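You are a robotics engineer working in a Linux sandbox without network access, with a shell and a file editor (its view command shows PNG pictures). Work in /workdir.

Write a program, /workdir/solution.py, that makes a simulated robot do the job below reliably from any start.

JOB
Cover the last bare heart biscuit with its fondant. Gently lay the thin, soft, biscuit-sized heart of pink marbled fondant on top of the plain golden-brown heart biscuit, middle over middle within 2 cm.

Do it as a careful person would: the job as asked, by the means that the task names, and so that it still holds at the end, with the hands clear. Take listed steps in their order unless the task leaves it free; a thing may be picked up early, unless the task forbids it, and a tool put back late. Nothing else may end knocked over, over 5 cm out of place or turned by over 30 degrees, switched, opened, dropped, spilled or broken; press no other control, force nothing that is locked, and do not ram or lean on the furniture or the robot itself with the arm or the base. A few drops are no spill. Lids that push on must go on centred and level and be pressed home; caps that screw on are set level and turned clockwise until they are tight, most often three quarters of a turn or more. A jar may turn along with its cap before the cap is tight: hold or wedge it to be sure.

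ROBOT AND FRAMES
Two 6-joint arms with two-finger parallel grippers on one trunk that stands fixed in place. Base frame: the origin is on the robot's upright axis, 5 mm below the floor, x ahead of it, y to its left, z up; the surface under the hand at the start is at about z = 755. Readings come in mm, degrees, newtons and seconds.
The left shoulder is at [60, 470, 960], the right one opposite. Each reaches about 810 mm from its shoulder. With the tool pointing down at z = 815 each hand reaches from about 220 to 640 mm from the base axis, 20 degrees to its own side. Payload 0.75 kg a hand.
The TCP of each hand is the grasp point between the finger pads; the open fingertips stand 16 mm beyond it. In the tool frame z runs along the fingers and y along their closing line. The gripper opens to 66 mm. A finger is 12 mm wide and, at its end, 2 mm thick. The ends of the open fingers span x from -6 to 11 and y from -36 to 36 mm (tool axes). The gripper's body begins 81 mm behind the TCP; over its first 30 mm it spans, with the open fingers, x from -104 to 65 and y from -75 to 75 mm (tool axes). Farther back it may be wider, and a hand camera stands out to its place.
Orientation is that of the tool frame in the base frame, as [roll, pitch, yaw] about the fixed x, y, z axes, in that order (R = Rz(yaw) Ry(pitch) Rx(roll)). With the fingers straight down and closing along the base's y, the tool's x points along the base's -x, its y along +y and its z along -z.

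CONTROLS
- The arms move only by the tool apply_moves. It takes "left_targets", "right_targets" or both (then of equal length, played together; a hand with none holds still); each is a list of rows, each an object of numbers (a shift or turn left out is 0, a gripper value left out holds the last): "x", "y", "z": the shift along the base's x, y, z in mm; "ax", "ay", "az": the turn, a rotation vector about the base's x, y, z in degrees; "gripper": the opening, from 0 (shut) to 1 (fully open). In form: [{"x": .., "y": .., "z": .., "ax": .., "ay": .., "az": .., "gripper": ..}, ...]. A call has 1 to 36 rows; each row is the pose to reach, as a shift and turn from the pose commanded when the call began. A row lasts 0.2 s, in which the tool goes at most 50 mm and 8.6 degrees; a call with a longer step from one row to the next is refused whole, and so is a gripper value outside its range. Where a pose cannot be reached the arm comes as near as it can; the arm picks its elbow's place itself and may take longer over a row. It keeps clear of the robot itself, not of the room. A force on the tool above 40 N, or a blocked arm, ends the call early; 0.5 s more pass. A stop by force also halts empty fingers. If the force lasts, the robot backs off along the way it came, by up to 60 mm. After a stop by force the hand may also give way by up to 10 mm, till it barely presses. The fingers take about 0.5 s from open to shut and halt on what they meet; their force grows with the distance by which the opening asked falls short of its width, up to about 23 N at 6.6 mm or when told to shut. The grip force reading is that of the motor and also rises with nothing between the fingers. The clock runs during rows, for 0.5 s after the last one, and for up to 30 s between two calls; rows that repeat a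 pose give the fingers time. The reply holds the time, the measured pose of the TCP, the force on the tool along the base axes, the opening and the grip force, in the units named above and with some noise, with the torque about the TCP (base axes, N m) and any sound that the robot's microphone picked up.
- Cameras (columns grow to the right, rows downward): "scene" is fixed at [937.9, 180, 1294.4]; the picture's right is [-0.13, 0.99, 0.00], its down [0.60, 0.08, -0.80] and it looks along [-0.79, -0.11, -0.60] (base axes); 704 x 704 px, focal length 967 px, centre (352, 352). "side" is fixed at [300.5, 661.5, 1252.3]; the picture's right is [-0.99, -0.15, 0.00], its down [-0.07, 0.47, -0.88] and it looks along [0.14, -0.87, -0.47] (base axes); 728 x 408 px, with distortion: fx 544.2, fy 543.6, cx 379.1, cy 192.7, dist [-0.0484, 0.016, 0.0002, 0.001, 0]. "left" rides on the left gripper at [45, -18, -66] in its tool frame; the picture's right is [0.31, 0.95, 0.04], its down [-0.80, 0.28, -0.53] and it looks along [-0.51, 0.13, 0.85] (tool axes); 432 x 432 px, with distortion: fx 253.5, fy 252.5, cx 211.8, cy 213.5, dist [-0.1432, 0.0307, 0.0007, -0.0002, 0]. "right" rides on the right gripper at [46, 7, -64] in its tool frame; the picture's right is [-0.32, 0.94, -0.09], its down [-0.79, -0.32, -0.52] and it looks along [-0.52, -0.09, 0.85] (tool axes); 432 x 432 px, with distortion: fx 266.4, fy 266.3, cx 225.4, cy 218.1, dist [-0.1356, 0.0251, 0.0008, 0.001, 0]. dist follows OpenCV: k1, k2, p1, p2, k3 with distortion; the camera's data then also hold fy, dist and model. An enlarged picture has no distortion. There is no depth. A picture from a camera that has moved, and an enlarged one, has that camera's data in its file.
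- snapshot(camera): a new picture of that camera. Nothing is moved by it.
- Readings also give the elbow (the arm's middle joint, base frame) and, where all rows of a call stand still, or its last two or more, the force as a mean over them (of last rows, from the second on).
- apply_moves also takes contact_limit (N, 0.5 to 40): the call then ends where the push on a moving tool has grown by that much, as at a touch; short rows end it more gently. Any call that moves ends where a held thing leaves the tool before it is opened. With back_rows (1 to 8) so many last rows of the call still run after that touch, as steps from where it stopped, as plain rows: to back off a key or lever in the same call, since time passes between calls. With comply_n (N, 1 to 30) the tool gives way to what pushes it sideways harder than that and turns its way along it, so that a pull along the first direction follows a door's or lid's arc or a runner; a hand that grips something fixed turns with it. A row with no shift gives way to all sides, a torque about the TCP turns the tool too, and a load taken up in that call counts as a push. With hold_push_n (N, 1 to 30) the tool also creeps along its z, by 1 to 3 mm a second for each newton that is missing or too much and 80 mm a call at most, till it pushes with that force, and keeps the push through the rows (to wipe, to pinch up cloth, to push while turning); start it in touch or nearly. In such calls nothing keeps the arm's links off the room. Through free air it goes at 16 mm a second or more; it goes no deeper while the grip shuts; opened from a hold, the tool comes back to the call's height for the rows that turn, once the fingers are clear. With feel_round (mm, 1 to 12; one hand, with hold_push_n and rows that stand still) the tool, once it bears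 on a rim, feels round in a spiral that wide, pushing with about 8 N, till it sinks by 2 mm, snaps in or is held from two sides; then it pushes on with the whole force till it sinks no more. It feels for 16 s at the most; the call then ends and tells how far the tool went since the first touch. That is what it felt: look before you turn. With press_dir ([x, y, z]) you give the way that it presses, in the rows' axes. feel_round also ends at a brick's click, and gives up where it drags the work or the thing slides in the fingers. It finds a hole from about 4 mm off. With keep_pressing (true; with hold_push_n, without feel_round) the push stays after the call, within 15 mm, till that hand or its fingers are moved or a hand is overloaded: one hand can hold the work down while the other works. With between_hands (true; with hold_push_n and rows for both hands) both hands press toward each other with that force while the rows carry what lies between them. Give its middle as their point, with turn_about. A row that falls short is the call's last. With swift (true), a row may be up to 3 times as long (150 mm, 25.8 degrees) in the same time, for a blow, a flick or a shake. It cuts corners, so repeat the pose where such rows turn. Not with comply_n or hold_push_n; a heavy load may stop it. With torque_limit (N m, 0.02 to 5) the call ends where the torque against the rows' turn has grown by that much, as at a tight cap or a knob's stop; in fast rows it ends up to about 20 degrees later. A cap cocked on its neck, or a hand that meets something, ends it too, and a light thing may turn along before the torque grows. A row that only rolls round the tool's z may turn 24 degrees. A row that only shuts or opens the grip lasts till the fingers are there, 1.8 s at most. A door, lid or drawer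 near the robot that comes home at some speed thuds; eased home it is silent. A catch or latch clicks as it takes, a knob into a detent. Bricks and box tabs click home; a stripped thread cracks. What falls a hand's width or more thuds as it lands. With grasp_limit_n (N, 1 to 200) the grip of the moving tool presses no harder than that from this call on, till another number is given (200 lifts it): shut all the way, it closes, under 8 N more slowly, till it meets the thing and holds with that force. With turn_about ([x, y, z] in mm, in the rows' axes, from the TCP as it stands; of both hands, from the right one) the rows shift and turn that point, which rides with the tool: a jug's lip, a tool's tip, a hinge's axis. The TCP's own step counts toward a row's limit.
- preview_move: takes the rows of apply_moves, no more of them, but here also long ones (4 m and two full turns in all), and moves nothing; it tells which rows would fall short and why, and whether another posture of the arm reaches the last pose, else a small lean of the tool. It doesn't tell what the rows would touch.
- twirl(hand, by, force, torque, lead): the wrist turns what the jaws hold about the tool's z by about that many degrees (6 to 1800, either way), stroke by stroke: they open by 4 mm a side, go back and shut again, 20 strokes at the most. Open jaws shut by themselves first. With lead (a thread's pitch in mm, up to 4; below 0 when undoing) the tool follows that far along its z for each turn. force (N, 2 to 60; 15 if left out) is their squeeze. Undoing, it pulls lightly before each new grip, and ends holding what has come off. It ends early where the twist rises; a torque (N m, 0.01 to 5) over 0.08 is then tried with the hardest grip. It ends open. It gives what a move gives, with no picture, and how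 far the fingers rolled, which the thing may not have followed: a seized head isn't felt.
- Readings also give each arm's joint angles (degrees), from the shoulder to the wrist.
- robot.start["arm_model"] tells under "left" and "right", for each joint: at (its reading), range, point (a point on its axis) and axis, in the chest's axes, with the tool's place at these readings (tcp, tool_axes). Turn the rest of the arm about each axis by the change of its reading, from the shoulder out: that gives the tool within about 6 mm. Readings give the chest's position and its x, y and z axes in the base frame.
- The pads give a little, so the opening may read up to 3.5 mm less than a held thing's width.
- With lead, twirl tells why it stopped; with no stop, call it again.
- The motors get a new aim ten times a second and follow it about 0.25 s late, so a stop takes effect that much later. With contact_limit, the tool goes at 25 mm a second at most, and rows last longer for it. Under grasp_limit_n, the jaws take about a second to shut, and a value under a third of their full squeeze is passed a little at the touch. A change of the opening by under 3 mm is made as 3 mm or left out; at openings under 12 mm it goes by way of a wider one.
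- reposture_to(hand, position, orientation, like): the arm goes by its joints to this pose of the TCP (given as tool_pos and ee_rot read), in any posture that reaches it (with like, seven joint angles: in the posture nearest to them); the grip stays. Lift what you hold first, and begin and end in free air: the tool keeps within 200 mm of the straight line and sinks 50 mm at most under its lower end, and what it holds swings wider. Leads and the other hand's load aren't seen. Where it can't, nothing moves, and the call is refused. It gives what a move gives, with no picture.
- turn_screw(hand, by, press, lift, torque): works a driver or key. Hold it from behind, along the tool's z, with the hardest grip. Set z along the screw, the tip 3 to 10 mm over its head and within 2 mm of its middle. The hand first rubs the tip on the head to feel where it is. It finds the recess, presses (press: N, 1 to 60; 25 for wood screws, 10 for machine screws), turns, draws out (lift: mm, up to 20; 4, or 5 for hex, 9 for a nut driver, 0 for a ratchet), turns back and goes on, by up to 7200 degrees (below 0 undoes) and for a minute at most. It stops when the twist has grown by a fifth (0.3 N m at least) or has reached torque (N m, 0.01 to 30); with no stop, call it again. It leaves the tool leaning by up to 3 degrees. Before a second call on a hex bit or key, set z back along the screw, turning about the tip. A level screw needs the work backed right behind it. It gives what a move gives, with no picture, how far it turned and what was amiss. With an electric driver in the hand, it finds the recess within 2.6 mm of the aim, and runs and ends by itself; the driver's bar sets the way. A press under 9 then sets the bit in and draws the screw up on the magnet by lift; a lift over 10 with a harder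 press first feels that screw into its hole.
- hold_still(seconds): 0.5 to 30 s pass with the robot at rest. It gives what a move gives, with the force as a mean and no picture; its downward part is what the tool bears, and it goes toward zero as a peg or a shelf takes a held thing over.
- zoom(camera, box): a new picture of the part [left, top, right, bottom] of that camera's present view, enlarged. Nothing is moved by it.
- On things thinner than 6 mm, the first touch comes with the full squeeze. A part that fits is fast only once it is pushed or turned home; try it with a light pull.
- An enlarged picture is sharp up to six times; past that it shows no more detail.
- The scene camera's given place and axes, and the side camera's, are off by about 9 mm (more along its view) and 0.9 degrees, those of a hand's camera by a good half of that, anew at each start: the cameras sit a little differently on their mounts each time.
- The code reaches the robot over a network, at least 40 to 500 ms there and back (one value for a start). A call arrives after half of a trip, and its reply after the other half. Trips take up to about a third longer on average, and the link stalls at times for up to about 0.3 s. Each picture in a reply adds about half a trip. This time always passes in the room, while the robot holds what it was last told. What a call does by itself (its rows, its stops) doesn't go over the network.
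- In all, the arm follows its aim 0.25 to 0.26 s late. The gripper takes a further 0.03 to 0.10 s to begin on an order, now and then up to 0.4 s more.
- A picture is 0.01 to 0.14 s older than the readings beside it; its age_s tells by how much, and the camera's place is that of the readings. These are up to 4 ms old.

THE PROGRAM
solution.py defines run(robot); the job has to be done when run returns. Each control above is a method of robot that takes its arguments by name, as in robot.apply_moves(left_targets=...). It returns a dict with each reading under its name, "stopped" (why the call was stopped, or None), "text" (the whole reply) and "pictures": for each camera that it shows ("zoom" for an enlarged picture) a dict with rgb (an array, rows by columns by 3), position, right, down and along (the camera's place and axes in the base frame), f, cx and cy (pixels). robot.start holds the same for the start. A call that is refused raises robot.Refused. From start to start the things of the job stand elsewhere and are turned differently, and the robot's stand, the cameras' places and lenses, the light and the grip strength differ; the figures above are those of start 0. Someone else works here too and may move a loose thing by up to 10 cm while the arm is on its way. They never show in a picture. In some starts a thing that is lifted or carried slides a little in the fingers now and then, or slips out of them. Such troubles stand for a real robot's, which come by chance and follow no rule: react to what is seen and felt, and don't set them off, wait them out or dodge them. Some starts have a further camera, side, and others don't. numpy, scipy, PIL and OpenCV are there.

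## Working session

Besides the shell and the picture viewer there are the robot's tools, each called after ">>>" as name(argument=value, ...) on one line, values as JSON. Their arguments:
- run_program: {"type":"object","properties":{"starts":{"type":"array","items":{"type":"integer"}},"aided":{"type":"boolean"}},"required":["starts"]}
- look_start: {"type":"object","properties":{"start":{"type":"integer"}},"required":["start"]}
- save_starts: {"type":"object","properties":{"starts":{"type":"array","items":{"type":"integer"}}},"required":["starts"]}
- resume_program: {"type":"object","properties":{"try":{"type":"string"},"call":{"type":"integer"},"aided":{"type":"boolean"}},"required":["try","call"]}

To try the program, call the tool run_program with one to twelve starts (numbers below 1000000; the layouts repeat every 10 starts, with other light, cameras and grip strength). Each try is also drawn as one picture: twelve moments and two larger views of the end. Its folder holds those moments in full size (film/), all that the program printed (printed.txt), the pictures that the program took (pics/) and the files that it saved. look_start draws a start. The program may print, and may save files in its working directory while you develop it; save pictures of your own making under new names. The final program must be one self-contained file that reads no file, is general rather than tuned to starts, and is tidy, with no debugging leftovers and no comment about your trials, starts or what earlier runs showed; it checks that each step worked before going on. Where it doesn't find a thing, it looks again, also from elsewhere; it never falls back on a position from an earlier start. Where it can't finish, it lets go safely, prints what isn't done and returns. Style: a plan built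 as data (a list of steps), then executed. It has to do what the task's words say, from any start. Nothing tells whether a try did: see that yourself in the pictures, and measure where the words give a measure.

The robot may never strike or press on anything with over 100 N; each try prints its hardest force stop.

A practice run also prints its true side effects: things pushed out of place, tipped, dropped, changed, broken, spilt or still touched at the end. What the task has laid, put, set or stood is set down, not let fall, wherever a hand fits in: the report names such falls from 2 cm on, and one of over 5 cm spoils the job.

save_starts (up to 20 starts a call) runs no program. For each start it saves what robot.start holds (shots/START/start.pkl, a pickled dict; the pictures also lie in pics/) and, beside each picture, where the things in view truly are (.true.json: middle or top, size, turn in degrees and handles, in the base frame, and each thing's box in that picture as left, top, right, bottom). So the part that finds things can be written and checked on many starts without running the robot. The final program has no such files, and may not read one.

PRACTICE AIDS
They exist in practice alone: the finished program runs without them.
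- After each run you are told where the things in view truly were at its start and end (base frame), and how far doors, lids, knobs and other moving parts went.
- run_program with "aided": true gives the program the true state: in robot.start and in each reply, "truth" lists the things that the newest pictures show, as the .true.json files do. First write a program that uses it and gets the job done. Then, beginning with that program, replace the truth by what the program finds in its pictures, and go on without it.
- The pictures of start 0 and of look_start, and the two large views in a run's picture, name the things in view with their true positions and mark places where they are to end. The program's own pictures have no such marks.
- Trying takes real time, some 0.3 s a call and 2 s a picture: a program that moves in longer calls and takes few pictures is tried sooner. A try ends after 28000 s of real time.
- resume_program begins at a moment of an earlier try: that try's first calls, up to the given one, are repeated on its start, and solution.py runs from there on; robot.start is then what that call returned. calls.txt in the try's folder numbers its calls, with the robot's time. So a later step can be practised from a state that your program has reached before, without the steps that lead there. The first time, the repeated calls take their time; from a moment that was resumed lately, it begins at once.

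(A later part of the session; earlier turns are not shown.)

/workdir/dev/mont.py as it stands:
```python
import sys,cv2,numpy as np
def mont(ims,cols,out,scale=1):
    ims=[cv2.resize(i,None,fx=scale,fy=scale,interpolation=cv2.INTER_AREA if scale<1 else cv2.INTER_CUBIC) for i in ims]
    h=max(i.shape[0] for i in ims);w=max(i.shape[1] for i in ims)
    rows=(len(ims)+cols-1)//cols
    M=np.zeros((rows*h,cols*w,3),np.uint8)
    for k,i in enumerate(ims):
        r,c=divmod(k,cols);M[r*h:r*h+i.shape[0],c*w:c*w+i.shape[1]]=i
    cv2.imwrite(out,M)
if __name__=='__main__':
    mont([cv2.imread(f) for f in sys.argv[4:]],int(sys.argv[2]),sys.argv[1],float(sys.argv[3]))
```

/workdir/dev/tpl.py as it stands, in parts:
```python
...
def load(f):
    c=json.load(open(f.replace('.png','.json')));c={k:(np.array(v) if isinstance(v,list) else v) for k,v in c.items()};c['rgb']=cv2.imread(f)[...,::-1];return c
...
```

View /workdir/dev/m.png

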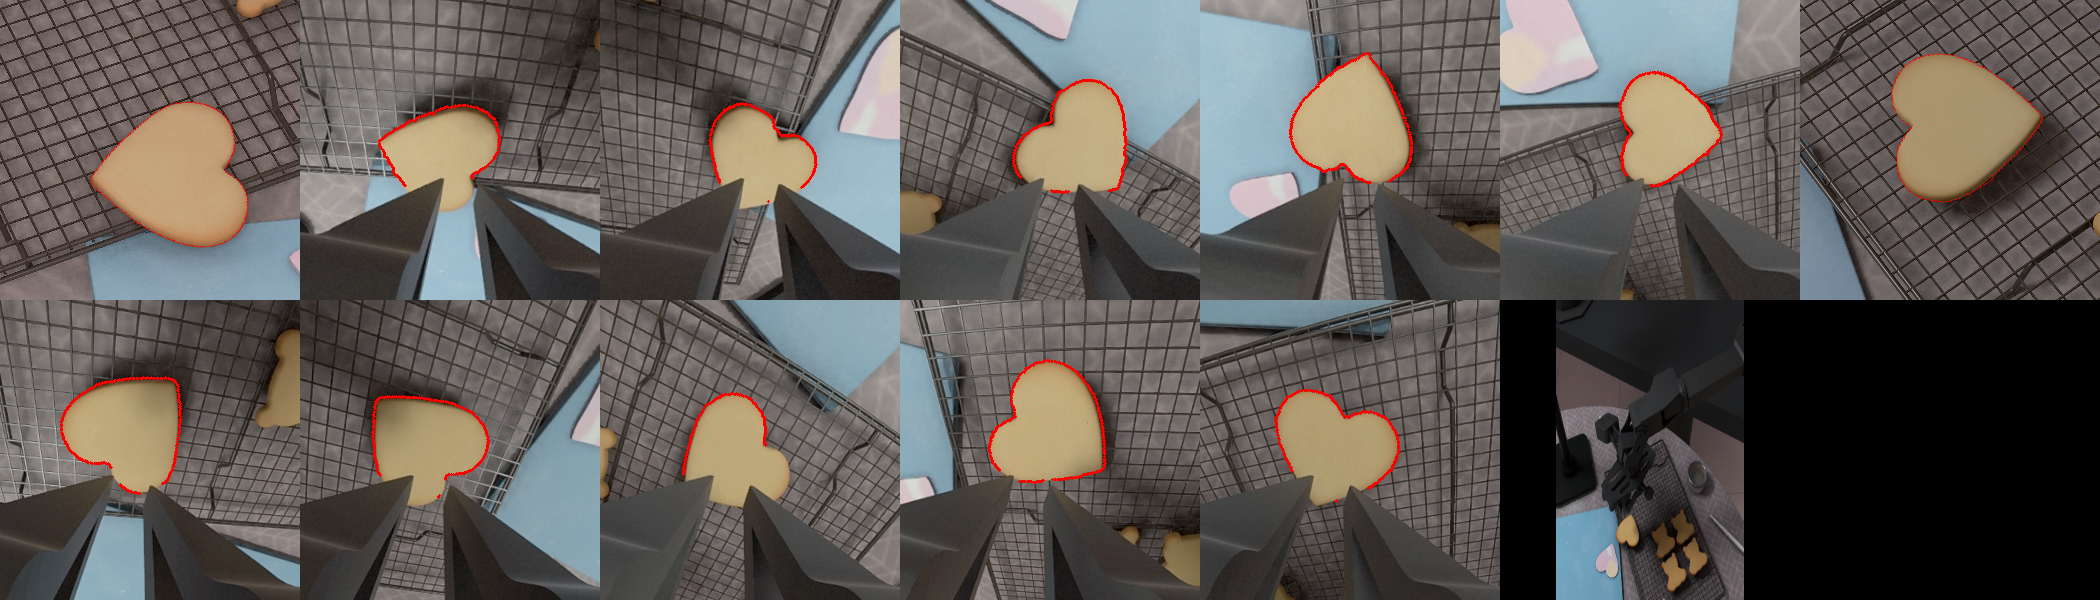

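```bash
cd /workdir; ls; ls dev runs | head -80; cat dev/p1_vision.py
```

```text
dev
pics
runs
shots
solution.py
start0
dev:
col.py
dbg.py
e1.py
e2.py
e3.py
e4.py
e5.py
e6.py
e7.py
fing.py
fing2.py
lib0.py
m.png
m2.png
mont.py
p1_vision.py
p2_arm.py
t_scene.py
t_tpl.py
tab.py
tpl.pkl
tpl.py
v.py

runs:
002_start0
003_start0
004_start0
005_start0
006_start2
006_start4
006_start6
007_start0
007_start13
008_start0
008_start1
008_start13
008_start18
008_start19
008_start4
"""Lay the fondant heart on the bare heart biscuit, outline over outline."""
from dataclasses import dataclass

import cv2
import numpy as np
from scipy import ndimage
from scipy.optimize import least_squares, minimize
from scipy.spatial import ConvexHull
from scipy.spatial.transform import Rotation

UP = np.array([0.0, 0.0, 1.0])
TABLE_Z = 752.0
TIP = np.array([7.0, 0.0, 16.0])


def turn(axis, degrees):
    return Rotation.from_rotvec(np.multiply(axis, degrees), degrees=True).as_matrix()


def rotvec(matrix):
    return Rotation.from_matrix(matrix).as_rotvec(degrees=True)


def wrap(degrees):
    return (degrees + 180.0) % 360.0 - 180.0


def bearing(vector):
    return np.degrees(np.arctan2(vector[..., 1], vector[..., 0]))


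def disc(radius):
    size = 2 * max(1, int(round(radius))) + 1
    return cv2.getStructuringElement(cv2.MORPH_ELLIPSE, (size, size))


def grown(mask, radius):
    return cv2.dilate(mask.astype(np.uint8), disc(radius)) > 0


def opened(mask, radius):
    return cv2.morphologyEx(mask.astype(np.uint8), cv2.MORPH_OPEN, disc(radius)) > 0


@dataclass(frozen=True)
class Shape:
    """A flat heart: its radii about its middle, every 10 degrees from its point."""
    name: str
    radii: tuple
    thickness: float
    rough_top: float

    def outside(self, x, y):
        """Signed distance of points from the outline."""
        radii = np.array(self.radii + self.radii[:1])
        place = np.degrees(np.arctan2(y, x)) % 360.0 / 10.0
        radius = np.interp(place, np.arange(37), radii)
        slope = np.interp(place, np.arange(36) + 0.5, np.abs(np.diff(radii))) / np.radians(10.0)
        return (np.hypot(x, y) - radius) * radius / np.hypot(radius, slope)


FONDANT = Shape("fondant", (34.1,31.3,27.5,25.3,24.4,24.2,24.6,25.7,27.5,29.7,31.9,33.3,33.7,32.6,30.4,27.4,23.6,19.3,16.6,19.3,23.6,27.4,30.4,32.6,33.7,33.3,31.9,29.7,27.5,25.7,24.6,24.2,24.4,25.3,27.5,31.3), 2.5, TABLE_Z + 9.0)
BISCUIT = Shape("biscuit", tuple(1.06*r for r in (33.3,30.2,27.9,26.2,25.6,25.1,25.5,26.5,27.5,28.9,30.3,31.3,32.2,31.8,30.7,28.4,25.4,21.1,18.2,21.1,25.4,28.4,30.7,31.8,32.2,31.3,30.3,28.9,27.5,26.5,25.5,25.1,25.6,26.2,27.9,30.2)), 4.0, TABLE_Z + 23.0)


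@dataclass
class Heart:
    """A heart as seen: middle of its top, bearing of its point, its normal, and how well it fits."""
    middle: np.ndarray
    yaw: float
    normal: np.ndarray
    seen: float
    agree: float
    rms: float = 0


class View:
    """A picture with its camera."""

    def __init__(self, picture):
        self.rgb = picture["rgb"]
        self.position = np.array(picture["position"], float)
        self.axes = np.array([picture[key] for key in ("right", "down", "along")], float)
        self.focal = np.array([picture["f"], picture.get("fy", picture["f"])])
        self.centre = np.array([picture["cx"], picture["cy"]])
        self.dist = np.zeros(5) if picture.get("dist") is None else np.array(picture["dist"])
        self.screens = []
        self.neutral = 0.0

    def slopes(self, points):
        local = (np.asarray(points) - self.position) @ self.axes.T
        return local[..., :2] / np.maximum(local[..., 2:], 1.0)

    def project(self, points):
        x, y = np.moveaxis(np.clip(self.slopes(points), -1.6, 1.6), -1, 0)
        k1, k2, p1, p2, k3 = self.dist
        r2 = x * x + y * y
        gain = 1 + r2 * (k1 + r2 * (k2 + r2 * k3))
        bent = [x * gain + 2 * p1 * x * y + p2 * (r2 + 2 * x * x),
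                y * gain + 2 * p2 * x * y + p1 * (r2 + 2 * y * y)]
        return np.stack(bent, -1) * self.focal + self.centre


class TopView:
    """A picture redrawn on a level plane, as warmth (log red over blue) and log brightness."""

    def __init__(self, view, middle, half, cell):
        self.view, self.cell = view, cell
        steps = np.arange(-half, half, cell)
        self.points = np.stack(np.meshgrid(steps, steps, 0.0), -1)[:, :, 0] + middle
        pixels = view.project(self.points).astype(np.float32)
        self.visible = ((pixels >= 1) & (pixels <= np.array(view.rgb.shape[1::-1]) - 2)).all(-1)
        slopes = view.slopes(self.points)
        for corners in view.screens:
            behind = np.ones_like(self.visible)
            for side in ConvexHull(view.slopes(corners)).equations:
                behind &= slopes @ side[:2] + side[2] < 0.015
            self.visible &= ~behind
        smooth = cv2.GaussianBlur(view.rgb.astype(np.float32), (0, 0), 0.8)
        logs = np.log(cv2.remap(smooth, pixels, None, cv2.INTER_LINEAR) + 6.0)
        self.warmth = logs[..., 0] - logs[..., 2] - view.neutral
        self.light = logs.mean(-1)
        self.blue = opened(self.visible & (self.warmth < -0.27), 0.8 / cell)
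        self.golden = opened(self.visible & (self.warmth > 0.33), 1.5 / cell)

    def on_board(self):
        """What lies within the blue board's outline and isn't blue."""
        board = np.zeros(self.blue.shape, np.uint8)
        labels, _ = ndimage.label(self.blue)
        broad = np.unique(labels[opened(self.blue, 7 / self.cell)])
        if len(broad):
            cells = cv2.findNonZero(np.isin(labels, broad).astype(np.uint8))
            cv2.fillConvexPoly(board, cv2.convexHull(cells), 1)
        return opened((board > 0) & self.visible & ~self.blue, 1.0 / self.cell)

    def outlines(self, mask, true_edge):
        """The middle and the edge points of each biscuit-sized patch; patches that touch are parted."""
        mask = ndimage.binary_fill_holes(mask)
        depth = cv2.distanceTransform(mask.astype(np.uint8), cv2.DIST_L2, 5) * self.cell
        cores, count = ndimage.label(depth > 11.0)
        if not count:
            return
        away, nearest = ndimage.distance_transform_edt(cores == 0, return_indices=True)
        owner = cores[tuple(nearest)] * (mask & (away * self.cell < 22.0))
        edge = mask & ~ndimage.binary_erosion(mask) & true_edge & ~grown(~self.visible, 2 / self.cell)
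        for index in range(1, count + 1):
            patch = owner == index
            rim = self.points[patch & edge]
            if patch.sum() * self.cell ** 2 < 6000 and len(rim) * self.cell > 50:
                yield self.points[patch].mean(0), rim[::max(1, len(rim) // 200)]


def fit_heart(shape, eye, middle, rim, slack):
    """The pose of a heart whose silhouette, seen from eye, has these rim points.

    slack is how far the height (mm) and the level (degrees) may be from those of the points.
    """
    rays = rim - eye

    def faces(pose):
        frame = turn([pose[4], pose[5], 0.0], 1.0) @ turn(UP, pose[3])
        origin, local = (eye - pose[:3]) @ frame, rays @ frame
        return [(origin + local * ((z - origin[2]) / local[:, 2:])).T[:2] for z in (0.0, -shape.thickness)]

    def misses(pose):
        return np.minimum(*(shape.outside(*face) for face in faces(pose)))

    def residuals(pose, scale):
        miss = misses(pose)
        prior = np.array([pose[2] - middle[2], pose[4], pose[5]]) / [slack[0], slack[1], slack[1]]
        return np.r_[miss / np.sqrt(1 + (miss / scale) ** 2) / np.sqrt(len(miss)), 0.1 * prior]

    starts = sorted((np.r_[middle, yaw, 0.0, 0.0] for yaw in range(0, 360, 20)),
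                    key=lambda pose: np.std(misses(pose)))
    rough = min((least_squares(residuals, pose, args=(4.0,), max_nfev=15) for pose in starts[:6]),
                key=lambda fit: fit.cost)
    pose = least_squares(residuals, rough.x, args=(1.0,), max_nfev=30).x
    close = np.abs(misses(pose)) < 1.2
    sectors = np.unique(bearing(faces(pose)[0].T[close]) // 10)
    return Heart(pose[:3], wrap(pose[3]), turn([pose[4], pose[5], 0.0], 1.0) @ UP,
                 len(sectors) / 36.0, close.mean(), np.sqrt(np.mean(misses(pose)[close]**2)))


def candidates(top, shape):
    if shape is FONDANT:
        return top.outlines(top.on_board(), grown(top.blue, 1.5 / top.cell))
    return top.outlines(top.golden, top.visible)


def find_heart(top, shape, slack=(6.0, 0.7), least_seen=0.6):
    """The patch that is this heart, or None."""
    fits = [fit_heart(shape, top.view.position, middle, rim, slack) for middle, rim in candidates(top, shape)]
    good = [fit for fit in fits if fit.seen >= least_seen and fit.agree >= 0.75]
    return max(good, key=lambda fit: fit.seen * fit.agree, default=None)


def finger_corners(side, width, back):
    """The corners of a finger's section (tool frame), so far back from its end."""
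    front, rear, thick = 8.3 + 0.215 * back, -1.5 - 0.143 * back, 2.2 + 0.405 * back
    inner, outer, z = side * width / 2, side * (width / 2 + thick), TIP[2] - back
    return np.array([[front, outer, z], [front, inner, z], [rear, inner, z], [rear, outer, z]])


def camera_error(view, tcp, rotation, width):
    """How far a hand's camera sits from its given place (tool frame), from where it sees the open fingers."""
    points, ways = [], []
    for side in (-1, 1):
        end, root = finger_corners(side, width, 0.0), finger_corners(side, width, 20.0)
        for first, last, count in ((root[0], end[0], 14), (end[1], end[2], 8), (end[2], root[2], 14)):
            points += [first + (last - first) * (i + 0.5) / count for i in range(count)]
            ways += [side * (last - first)] * count
    points, ways = np.array(points) @ rotation.T + tcp, np.array(ways) @ rotation.T
    along = view.project(points + 0.01 * ways) - view.project(points)
    outward = along[:, ::-1] * [-1, 1] / np.linalg.norm(along, axis=1, keepdims=True)
    light = np.log(cv2.GaussianBlur(view.rgb.mean(2), (0, 0), 1.2) + 10.0)

    def contrast(shifts, gap):
        pixels = view.project(points - shifts[:, None])
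        beside, within = (ndimage.map_coordinates(light.T, np.moveaxis(pixels + way * outward, -1, 0),
                                                  order=1, mode="nearest") for way in (gap, -gap))
        return np.tanh(2.0 * (beside - within)).mean(1)

    shifts = np.mgrid[-13:14, -13:14, -26:27:2].reshape(3, -1).T @ view.axes
    rough = shifts[contrast(shifts, 3.0).argmax()]
    fit = minimize(lambda shift: -contrast(shift[None], 2.0)[0], rough, method="Nelder-Mead",
                   options={"initial_simplex": rough + np.eye(4, 3), "xatol": 0.05, "fatol": 1e-3})
    return fit.x @ rotation, -fit.fun
```

```bash
cd /workdir; cat dev/p2_arm.py; cat dev/dbg.py; cat dev/e7.py; cat dev/v.py
```

```text
FULL_OPENING = 66.0
SHOULDER, ELBOW, WRIST, ROLL = 1, 2, 4, 5


class Halted(Exception):
    """A move ended early."""


def leaning(azimuth, lean):
    """The tool pointing down and leaning out along azimuth, its closing line level."""
    return turn(UP, azimuth) @ turn([0, -1, 0], lean) @ np.diag([-1.0, 1.0, -1.0])


class Arm:
    """One arm. Moves are planned for the fingertips, and take up the slack of the soft joints."""

    def __init__(self, robot, hand):
        self.robot, self.hand = robot, hand
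        model = robot.start["arm_model"][hand]
        used = [i for i, (low, high) in enumerate(model["range"]) if high > low]
        chest, axes = np.array(robot.start["chest position"]), np.array(robot.start["chest axes"])
        self.home = np.array(model["at"])[used]
        self.limits = np.array(model["range"])[used]
        self.pivots = np.array(model["point"])[used] @ axes + chest
        self.axes = np.array(model["axis"])[used] @ axes
        self.home_tcp = np.array(model["tcp"]) @ axes + chest
        self.home_rotation = Rotation.from_matrix((np.array(model["tool_axes"]) @ axes).T).as_matrix()
        self.slack = np.array([0.3, 2.5, 0.9, 0.3, 0.6, 0.3])
        self.joints = self.home.copy()
        self.read(robot.start)
        self.aim, self.drive = self.joints.copy(), np.zeros(6)
        self.camera_shift, self.neutral = np.zeros(3), 0.0

    def read(self, reply):
        self.tcp = np.array(reply[self.hand + "_tool_pos"])
        self.rotation = Rotation.from_euler("xyz", reply[self.hand + "_ee_rot"], degrees=True).as_matrix()
        self.tip = self.tcp + self.rotation @ TIP
        self.width = reply[self.hand + "_width"]
        self.force = np.array(reply.get(self.hand + "_mean force", reply[self.hand + "_force"]))
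        self.joints = self.inverse(self.tcp, self.rotation, self.joints)

    def forward(self, joints):
        """The TCP, the tool's rotation and the Jacobian at these joint angles."""
        rotation, shift, pivots, axes = np.eye(3), np.zeros(3), [], []
        for pivot, axis, change in zip(self.pivots, self.axes, joints - self.home):
            pivots.append(rotation @ pivot + shift)
            axes.append(rotation @ axis)
            rotation = rotation @ turn(axis, change)
            shift = pivots[-1] - rotation @ pivot
        tcp = rotation @ self.home_tcp + shift
        return tcp, rotation @ self.home_rotation, np.hstack([np.cross(axes, tcp - pivots), axes]).T

    def inverse(self, tcp, rotation, joints):
        weights = np.array([1.0, 1.0, 1.0, 200.0, 200.0, 200.0])
        for _ in range(60):
            at, facing, jacobian = self.forward(joints)
            miss = weights * np.r_[tcp - at, np.radians(rotvec(rotation @ facing.T))]
            if np.linalg.norm(miss) < 0.02:
                break
            jacobian *= weights[:, None]
            step = np.degrees(np.linalg.solve(jacobian.T @ jacobian + 9.0 * np.eye(6), jacobian.T @ miss))
            joints = joints + step / max(1.0, np.abs(step).max() / 10.0)
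        return joints

    def wrist_for(self, tip, rotation):
        length = np.linalg.norm(self.home_tcp - self.pivots[WRIST])
        return tip - rotation @ (TIP + [0.0, 0.0, length])

    def reaches(self, tip, rotation):
        """Whether the pose leaves the elbow bent and the shoulder some way from its end."""
        shoulder, elbow, wrist = self.pivots[[SHOULDER, ELBOW, WRIST]]
        upper, fore = np.linalg.norm(elbow - shoulder), np.linalg.norm(wrist - elbow)

        def upper_arm_angle(to):
            span = np.linalg.norm(to)
            return np.degrees(np.arccos(to[2] / span) - np.arccos((upper ** 2 + span ** 2 - fore ** 2) / (2 * upper * span)))

        wanted = self.wrist_for(tip, rotation) - shoulder
        if np.linalg.norm(wanted) > 0.98 * (upper + fore):
            return False
        angle = self.home[SHOULDER] + upper_arm_angle(wanted) - upper_arm_angle(wrist - shoulder)
        return angle < self.limits[SHOULDER, 1] - 6.0

    def play(self, aims, opening=None, **options):
        """Command these joint angles, one a row."""
        for first in range(0, len(aims), 36):
            tcp, rotation, _ = self.forward(self.aim)
            rows = []
            for self.aim in aims[first:first + 36]:
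                at, facing, _ = self.forward(self.aim)
                change = np.r_[at - tcp, rotvec(facing @ rotation.T)]
                rows.append(dict(zip(("x", "y", "z", "ax", "ay", "az"), change.round(3).tolist())))
                if opening is not None:
                    rows[-1]["gripper"] = opening / FULL_OPENING
            reply = self.robot.apply_moves(**{self.hand + "_targets": rows}, **options)
            self.joints = self.aim.copy()
            self.read(reply)
            if reply["stopped"]:
                self.aim, self.drive = self.joints.copy(), np.zeros(6)
                raise Halted(reply["stopped"])

    def move(self, tip, rotation=None, pace=20.0, opening=None, rest=1):
        """Take the fingertips straight to tip, by about pace mm a row."""
        rotation = self.rotation if rotation is None else rotation
        swing = rotvec(rotation @ self.rotation.T)
        count = int(np.ceil(max(np.linalg.norm(tip - self.tip) / pace, np.linalg.norm(swing) / 4.5, 1)))
        before, was_driven = self.joints, self.drive
        lag, joints, aims = self.aim - before, before, [self.aim]
        for part in 0.5 - 0.5 * np.cos(np.pi * np.arange(1, count + 1) / count):
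            facing = turn(swing, part) @ self.rotation
            ahead = self.inverse(self.tip + part * (tip - self.tip) - facing @ TIP, facing, joints)
            moving = np.abs(ahead - joints) > 0.06
            self.drive = np.where(moving, np.sign(ahead - joints), self.drive)
            joints = np.where(moving, ahead, joints)
            aim = ahead + lag + self.slack * (self.drive - was_driven) / 2
            (at, facing, _), (last_at, last_facing, _) = self.forward(aim), self.forward(aims[-1])
            pieces = int(max(np.linalg.norm(at - last_at) / 45, np.linalg.norm(rotvec(facing @ last_facing.T)) / 8)) + 1
            aims += list(np.linspace(aims[-1], aim, pieces + 1)[1:])
        self.play(aims[1:] + aims[-1:] * rest, opening)

    def grip(self, opening, **options):
        self.play([self.aim] * 3, opening, **options)

    def look(self):
        """A new picture of the hand's camera, with the fingers screened off."""
        view = View(self.robot.snapshot(camera=self.hand)["pictures"][self.hand])
        view.position += self.rotation @ self.camera_shift
        view.neutral = self.neutral
        for side in (-1, 1):
            corners = np.vstack([finger_corners(side, self.width, back) for back in (0.0, 68.0)])
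            view.screens.append(corners @ self.rotation.T + self.tcp)
        return view


def neutral_of(view):
    top = TopView(view, [480, 50, TABLE_Z], 250, 3)
    return np.median(top.warmth[top.visible & (top.light > np.median(top.light[top.visible]) - 0.4)])

import pickle
def f1(v,n=1): return ' '.join(f'{x:.{n}f}' for x in np.ravel(v))
def truth(r,name):
    for x in r.get('truth') or []:
        if x['name']==name: return x
def zoom_at(robot,cam,P,half=60):
    v=View(robot.start['pictures'][cam])
    u,w=v.project(P);h=half*v.focal[0]/np.linalg.norm(P-v.position)
    H,W=v.rgb.shape[:2];u=np.clip(u,h,W-h);w=np.clip(w,h,H-h)
    r=robot.zoom(camera=cam,box=[int(u-h),int(w-h),int(u+h),int(w+h)])
    z=View(r['pictures']['zoom']);z.neutral=neutral_of(v);z.reply=r
    return z
def pose_for(a,P,lo=0):
    az=bearing(P-a.pivots[1])
    for t in range(lo,60):
        R=leaning(az,t)
        if a.reaches(P,R) and a.reaches(P+45*UP,R): return R,t
def run(robot):
    a=Arm(robot,'left');b=Arm(robot,'right');data=[]
    tf,tb=truth(robot.start,'fondant heart'),truth(robot.start,'plain heart biscuit')
    F=np.array(tf['centre'][:2]+[tf['top_z']]);B=np.array(tb['centre'])+3*UP
    def keep(v,sh,P,tag): 
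        v.reply=None;data.append(dict(view=v.__dict__,shape=sh.name,P=P,tag=tag,tip=a.tip,R=a.rotation,yaw=tb['yaw']))
    keep(zoom_at(robot,'scene',F,62),FONDANT,F,'scene');keep(zoom_at(robot,'scene',B,62),BISCUIT,B,'scene')
    v=View(robot.start['pictures']['left']);a.neutral=neutral_of(v)
    a.camera_shift,s=camera_error(v,a.tcp,a.rotation,a.width);print('cam',f1(a.camera_shift),s,a.neutral)
    b.move(np.array([230,b.tip[1],990]));b.move(np.array([220,-250,990]))
    def go(P,R,**k):
        a.move(P,R,**k);print('  miss',f1(a.tip-P),f1(rotvec(a.rotation@R.T)),'lag',f1(a.aim-a.joints),'Fz',a.force[2])
    def see(sh,P,tag):
        v=a.look();keep(v,sh,P,tag)
        h=find_heart(TopView(v,P,90,.5),sh,(8,3),.4)
        if h: print(tag,'err',f1(h.middle-P),'yaw %.1f'%h.yaw,'n',f1(np.degrees(h.normal[:2])),f1([h.seen,h.agree,h.rms],2),'h %.1f'%((a.tip-h.middle)@h.normal))
        else: print(tag,'none')
        return h
    R,t=pose_for(a,B);print('tilt',t)
    go(B+70*UP,R,opening=14)
    for roll in(0,80,160,80,-80,-160,-80):
        go(B+40*UP,R@turn(UP,roll))
        if roll and len(data)>2 and any(d['tag']==f'b{roll}' for d in data): continue
        see(BISCUIT,B,f'b{roll}')
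    R,t=pose_for(a,F);print('tilt',t)
    go(F+45*UP,R);h=see(FONDANT,F,'f45')
    go(h.middle+22*UP,R,pace=8);h=see(FONDANT,F,'f22') or h
    go(h.middle+8*UP,R,pace=4);h=see(FONDANT,F,'f8') or h
    pickle.dump(data,open('data.pkl','wb'))
import sys;sys.path.insert(0,'/workdir/dev')
from mont import *
import glob,os
N=int(os.environ.get('N',1));K=int(os.environ.get('K',0))
ds=sorted(glob.glob('/workdir/runs/*'));ds=ds[len(ds)-N-K:len(ds)-K]
if 'D' in os.environ: ds=[glob.glob(f'/workdir/runs/{int(x):03d}_*')[0] for x in os.environ['D'].split(',')]
size=int(sys.argv[1]) if len(sys.argv)>1 else 400
cols=int(sys.argv[2]) if len(sys.argv)>2 else 4
ims=[]
for d in ds:
  fs=[f for f in sorted(glob.glob(d+'/'+os.environ.get('G','pics/*.png'))) if '/000_' not in f]
  if len(sys.argv)>3: fs=eval('fs['+sys.argv[3]+']')
  for f in fs:
    i=cv2.imread(f);k=size/max(i.shape);i=cv2.resize(i,None,fx=k,fy=k,interpolation=cv2.INTER_AREA)
    i=(255*(i/255.)**float(os.environ.get('GA',0.7))).astype(np.uint8)
    cv2.putText(i,os.path.basename(d).replace('start','')+' '+os.path.basename(f)[:-4],(4,14),0,.45,(0,255,255),1);ims.append(i)
mont(ims,cols,'/workdir/dev/m.png');print(len(ims))
```

View /workdir/start0/pics/000_scene.png

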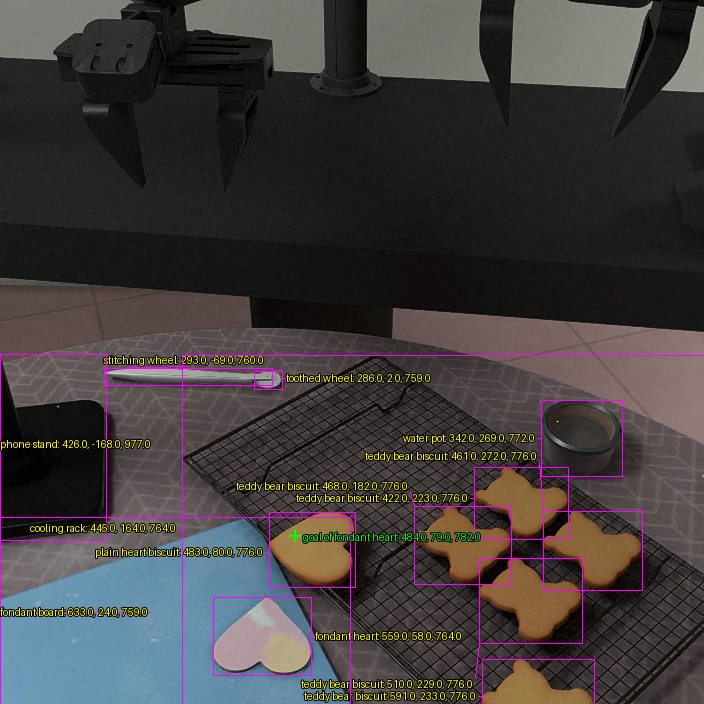

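```bash
cd /workdir; cat dev/e6.py; ls runs/007_start0 runs/007_start0/pics; cat runs/007_start0/printed.txt | tail -60; cat shots/0/pics/*scene*.true.json | head -c 2500
```

```text
def run(robot):
    Arm.show=lambda s,t:None
    a=Arm(robot);k=Kin(robot.start)
    b=Arm(robot,'right');b.go([240,b.p[1],1000]);b.go([230,-250,1000])
    st={'p':a.p,'R':a.R};log=[]
    Q=lambda:np.array(a.last['left_joint angles'])[k.idx]
    def goq(q,v=20,hold=1):
        p,R,_=k.fk(q)
        r=a.shift(p-st['p'],Rot.from_matrix(R@st['R'].T).as_rotvec(degrees=True),v=v,hold=hold);st.update(p=p,R=R)
        log.append((q.copy(),Q(),ik(k,a.p,a.R,Q()),r['left_force'],r['left_moment']))
    q0=ik(k,np.array([550,50,880.]),tool_rot(-41,25),Q())
    goq(q0);goq(q0)
    for j in range(6):
        for d in (1,2,3,2,1,0,-1,-2,-3,-2,-1,0) if j in(1,2) else (2,4,2,0,-2,0):
            q=q0.copy();q[j]+=d;goq(q)
    for d in(-10,0,-10,0):
        q=q0+np.array([.3,1,-1.5,1,1,2])*d;goq(q,v=30)
    pickle.dump(log,open('log.pkl','wb'))
runs/007_start0:
calls.txt
film
film.png
log.pkl
pics
printed.txt
solution.py

runs/007_start0/pics:
000_left.json
000_left.png
000_right.json
000_right.png
000_scene.json
000_scene.png
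000_side.json
000_side.png
{"time_s": 0.0, "things": [{"name": "fondant heart", "centre": [559.0, 58.0, 764.0], "corners": [[525.0, 52.0, 763.0], [570.0, 28.0, 764.0], [581.0, 76.0, 764.0], [564.0, 90.0, 764.0]], "top_z": 765.0, "box": [213, 597, 311, 675]}, {"name": "plain heart biscuit", "centre": [483.0, 80.0, 776.0], "size": [65.0, 62.0, 6.0], "yaw": -9.0, "tilt": 0, "foot_top_z": [773.0, 779.0], "box": [269, 512, 355, 587]}, {"name": "stitching wheel", "centre": [293.0, -69.0, 760.0], "size": [150.0, 13.0, 10.0], "yaw": -85.0, "tilt": 1, "foot_top_z": [754.0, 766.0], "box": [104, 368, 272, 385]}, {"name": "toothed wheel", "centre": [286.0, 2.0, 759.0], "moves": "turns", "axis": [0.0, 0.01, 1.0], "pivot": [286.0, 2.0, 759.0], "now": -0.0, "shut_open": [0.0, 360.0], "box": [254, 371, 282, 389]}, {"name": "phone stand", "centre": [426.0, -168.0, 977.0], "size": [140.0, 133.0, 443.0], "yaw": 19.0, "tilt": 0, "foot_top_z": [755.0, 1198.0], "box": [0, 354, 106, 540]}, {"name": "teddy bear biscuit", "centre": [422.0, 223.0, 776.0], "size": [69.0, 69.0, 6.0], "yaw": 96.0, "tilt": 0, "foot_top_z": [773.0, 779.0], "box": [474, 467, 568, 539]}, {"name": "water pot", "centre": [342.0, 269.0, 772.0], "size": [62.0, 60.0, 33.0], "yaw": 98.0, "tilt": 0, "foot_top_z": [755.0, 788.0], "box": [541, 400, 622, 476]}, {"name": "teddy bear biscuit", "centre": [461.0, 272.0, 776.0], "size": [68.0, 68.0, 6.0], "yaw": 96.0, "tilt": 0, "foot_top_z": [773.0, 779.0], "box": [543, 511, 642, 590]}, {"name": "cooling rack", "centre": [445.0, 164.0, 764.0], "size": [362.0, 208.0, 18.0], "yaw": 49.0, "tilt": 0, "foot_top_z": [755.0, 773.0], "box": [182, 355, 704, 704]}, {"name": "teddy bear biscuit", "centre": [468.0, 182.0, 776.0], "size": [68.0, 68.0, 6.0], "yaw": 96.0, "tilt": 0, "foot_top_z": [773.0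, 779.0], "box": [414, 506, 511, 584]}, {"name": "teddy bear biscuit", "centre": [510.0, 229.0, 776.0], "size": [68.0, 67.0, 6.0], "yaw": 96.0, "tilt": 0, "foot_top_z": [773.0, 779.0], "box": [479, 558, 582, 643]}, {"name": "water brush", "centre": [408.0, 429.0, 760.0], "size": [164.0, 9.0, 9.0], "yaw": 52.0, "tilt": 0, "foot_top_z": [755.0, 765.0]}, {"name": "teddy bear biscuit", "centre": [591.0, 233.0, 776.0], "size": [67.0, 65.0, 6.0], "yaw": 96.0, "tilt": 0, "foot_top_z": [773.0, 779.0], "box": [482, 659, 594, 704]}, {"name": "lustre dust pot", "centre": [526.0, 408.0, 761.0], "size": [44.0, 44.0, 11.0], "yaw": 152.0, "tilt": 0, "foot_top_z": [755.0, 766.0]}, {"name": "fondant smoother", "centre": [513.0, 
```

```bash
cd /workdir; python3 - <<'E'
import json,glob,numpy as np
for s in range(20):
    T=json.load(open(glob.glob(f'shots/{s}/pics/*scene*.true.json')[0]))['things']
    f=[t for t in T if t['name']=='fondant heart'][0];b=[t for t in T if t['name']=='plain heart biscuit'][0]
    c=np.array(f['corners']);d=[np.linalg.norm(c[i]-c[j]) for i in range(4) for j in range(i)]
    print(s,np.round(d,0),round(np.mean(d),1),b['size'],[t['size'] for t in T if t['name']=='phone stand'],len(glob.glob(f'shots/{s}/pics/*side.png')))
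E
cat runs/006_start4/printed.txt | head -70; cat dev/e5.py
```

```text
0 [51. 61. 49. 54. 62. 22.] 50.0 [65.0, 62.0, 6.0] [[140.0, 133.0, 443.0]] 1
1 [50. 60. 49. 54. 62. 22.] 49.6 [65.0, 62.0, 6.0] [[145.0, 138.0, 461.0]] 1
2 [51. 61. 50. 54. 62. 22.] 49.9 [65.0, 62.0, 6.0] [[143.0, 136.0, 453.0]] 1
3 [51. 61. 49. 54. 62. 23.] 50.0 [65.0, 62.0, 6.0] [[139.0, 133.0, 442.0]] 1
4 [51. 61. 49. 53. 62. 23.] 49.8 [65.0, 62.0, 6.0] [[132.0, 126.0, 418.0]] 1
5 [50. 60. 49. 54. 62. 22.] 49.8 [65.0, 62.0, 6.0] [[143.0, 136.0, 455.0]] 1
6 [51. 61. 50. 54. 63. 23.] 50.2 [65.0, 62.0, 6.0] [[137.0, 130.0, 434.0]] 1
7 [50. 60. 49. 54. 62. 22.] 49.5 [65.0, 62.0, 6.0] [[136.0, 129.0, 430.0]] 1
8 [51. 61. 49. 53. 62. 23.] 49.8 [65.0, 62.0, 6.0] [[143.0, 136.0, 453.0]] 1
9 [50. 60. 50. 54. 62. 21.] 49.6 [65.0, 62.0, 6.0] [[131.0, 124.0, 415.0]] 1
10 [51. 61. 49. 54. 62. 22.] 50.0 [65.0, 62.0, 6.0] [[140.0, 133.0, 443.0]] 1
11 [50. 60. 49. 54. 62. 22.] 49.6 [65.0, 62.0, 6.0] [[145.0, 138.0, 461.0]] 1
12 [51. 61. 50. 54. 62. 22.] 49.9 [65.0, 62.0, 6.0] [[143.0, 136.0, 453.0]] 1
13 [51. 61. 49. 54. 62. 23.] 50.0 [65.0, 62.0, 6.0] [[139.0, 133.0, 442.0]] 1
14 [51. 61. 49. 53. 62. 23.] 49.8 [65.0, 62.0, 6.0] [[132.0, 126.0, 418.0]] 1
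15 [50. 60. 49. 54. 62. 22.] 49.8 [65.0, 62.0, 6.0] [[143.0, 136.0, 455.0]] 1
16 [51. 61. 50. 54. 63. 23.] 50.2 [65.0, 62.0, 6.0] [[137.0, 130.0, 434.0]] 1
17 [50. 60. 49. 54. 62. 22.] 49.5 [65.0, 62.0, 6.0] [[136.0, 129.0, 430.0]] 1
18 [51. 61. 49. 53. 62. 23.] 49.8 [65.0, 62.0, 6.0] [[143.0, 136.0, 453.0]] 1
19 [50. 60. 50. 54. 63. 22.] 49.9 [65.0, 62.0, 6.0] [[131.0, 124.0, 415.0]] 1
go p 242.8 -145.1 995.5 | -178.4 -0.9 -179.9 |F 9.2 14.3 3.3 |w 66.0 0.1 |q 60.7 4.9 96.4 0.0 80.6 60.5 |fk -0.4 0.0 -0.1 
go p 228.6 -247.2 1006.2 | -179.2 -0.6 -179.9 |F 7.6 12.2 2.0 |w 66.0 0.1 |q 52.9 -13.3 114.8 0.0 79.5 52.7 |fk 0.1 0.1 -0.1 
go p 492.8 42.2 844.1 | -179.1 14.6 135.7 |F -14.2 14.4 2.1 |w 13.9 0.2 |q 44.4 49.5 54.3 1.0 61.6 -0.5 |fk -0.0 -0.1 0.7 
go p 549.6 35.9 874.0 | 179.9 42.8 138.2 |F 18.8 -16.8 -5.0 |w 13.9 0.0 |q 41.5 42.0 72.1 0.3 23.2 -0.5 |fk 0.3 0.2 -0.1 
go p 571.6 17.4 839.6 | -179.9 46.8 138.5 |F -17.1 14.3 5.2 |w 13.9 0.1 |q 41.4 49.8 66.2 0.4 17.2 -0.5 |fk 0.5 0.7 0.4 
want [572.52700253  16.49722041 817.3137085 ]
left hand would fall short: row 5, 6, 7 (row 5: joint 2 at its end (1 is at the shoulder); short by 9.0 mm and 0.0 degrees; no clear posture reaches the last pose from here)
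def run(robot):
    a=Arm(robot)
    F=np.array(truth(robot.start,'fondant heart')['centre']);B=np.array(truth(robot.start,'plain heart biscuit')['centre'])
    zoom_at(robot,'scene',F,62);zoom_at(robot,'scene',B,62)
    b=Arm(robot,'right');b.go([240,b.p[1],1000]);b.go([230,-250,1000])
    az=np.degrees(np.arctan2(B[1]-470,B[0]-60))
    R=tool_rot(az,15)
    a.go(B+[0,0,60]-R[:,2]*16,R,g=14)
    robot.zoom(camera='left',box=[60,0,372,312])
    az=np.degrees(np.arctan2(F[1]-470,F[0]-60))
    R=tool_rot(az,45)
    a.go(F+[0,0,100]-R[:,2]*60,R)
    a.go(F+[0,0,50]-R[:,2]*16,R)
    print('want',F+[0,0,50]-R[:,2]*16)
    robot.snapshot(camera='left')
    zoom_at(robot,'scene',a.p-R[:,2]*60,130)
    zoom_at(robot,'side',a.p-R[:,2]*60,130)
    print(robot.preview_move(left_targets=[{'x':10.*k,'y':-10.*k} for k in range(1,8)])['text'])
```

```bash
cd /workdir; python3 - <<'E'
import sys;sys.path.insert(0,'dev')
from mont import *
import glob
ims=[]
for s in (0,1,2,3,5,6,7,9,12,15,17,19):
    i=cv2.imread(glob.glob(f'shots/{s}/pics/*right.png')[0]);i=cv2.resize(i,(340,340));i=(255*(i/255.)**.6).astype(np.uint8)
    cv2.putText(i,str(s),(4,14),0,.5,(0,255,255),1);ims.append(i)
mont(ims,4,'dev/m.png')
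E
cat dev/mont.py; cat dev/t_scene.py
```

```text
import sys,cv2,numpy as np
def mont(ims,cols,out,scale=1):
    ims=[cv2.resize(i,None,fx=scale,fy=scale,interpolation=cv2.INTER_AREA if scale<1 else cv2.INTER_CUBIC) for i in ims]
    h=max(i.shape[0] for i in ims);w=max(i.shape[1] for i in ims)
    rows=(len(ims)+cols-1)//cols
    M=np.zeros((rows*h,cols*w,3),np.uint8)
    for k,i in enumerate(ims):
        r,c=divmod(k,cols);M[r*h:r*h+i.shape[0],c*w:c*w+i.shape[1]]=i
    cv2.imwrite(out,M)
if __name__=='__main__':
    mont([cv2.imread(f) for f in sys.argv[4:]],int(sys.argv[2]),sys.argv[1],float(sys.argv[3]))
import json,pickle,glob,sys,cv2,time
sys.path.insert(0,'dev')
from p1_vision import *
np.set_printoptions(precision=1,suppress=True,linewidth=200)
for i in sorted(int(p.split('/')[1]) for p in glob.glob('shots/*')):
    s=pickle.load(open(f'shots/{i}/start.pkl','rb'))
    T={t['name']:t for t in json.load(open(f'shots/{i}/pics/000_scene.true.json'))['things']}
    for cam in('scene','side'):
        if cam not in s['pictures']:continue
        t=time.time();v=View(s['pictures'][cam]);top=TopView(v,[480,50,TABLE_Z],250,3);v.neutral=np.median(top.warmth[top.visible])
        print(i,cam,round(v.neutral,2),end=' ')
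        for sh,n in((FONDANT,'fondant heart'),(BISCUIT,'plain heart biscuit')):
            top=TopView(v,[520,0,sh.rough_top],300,1)
            fits=sorted([fit_heart(sh,v.position,m,r,(6,.7)) for m,r in candidates(top,sh)],key=lambda f:-f.seen*f.agree)
            if fits:
                f=fits[0];print('|',f.middle-T[n]['centre'],round(f.yaw),'%.2f %.2f'%(f.seen,f.agree),'next %.2f'%max([g.agree for g in fits[1:]],default=0),end=' ')
            else: print('| none',end=' ')
        print('%.1fs'%(time.time()-t))
```

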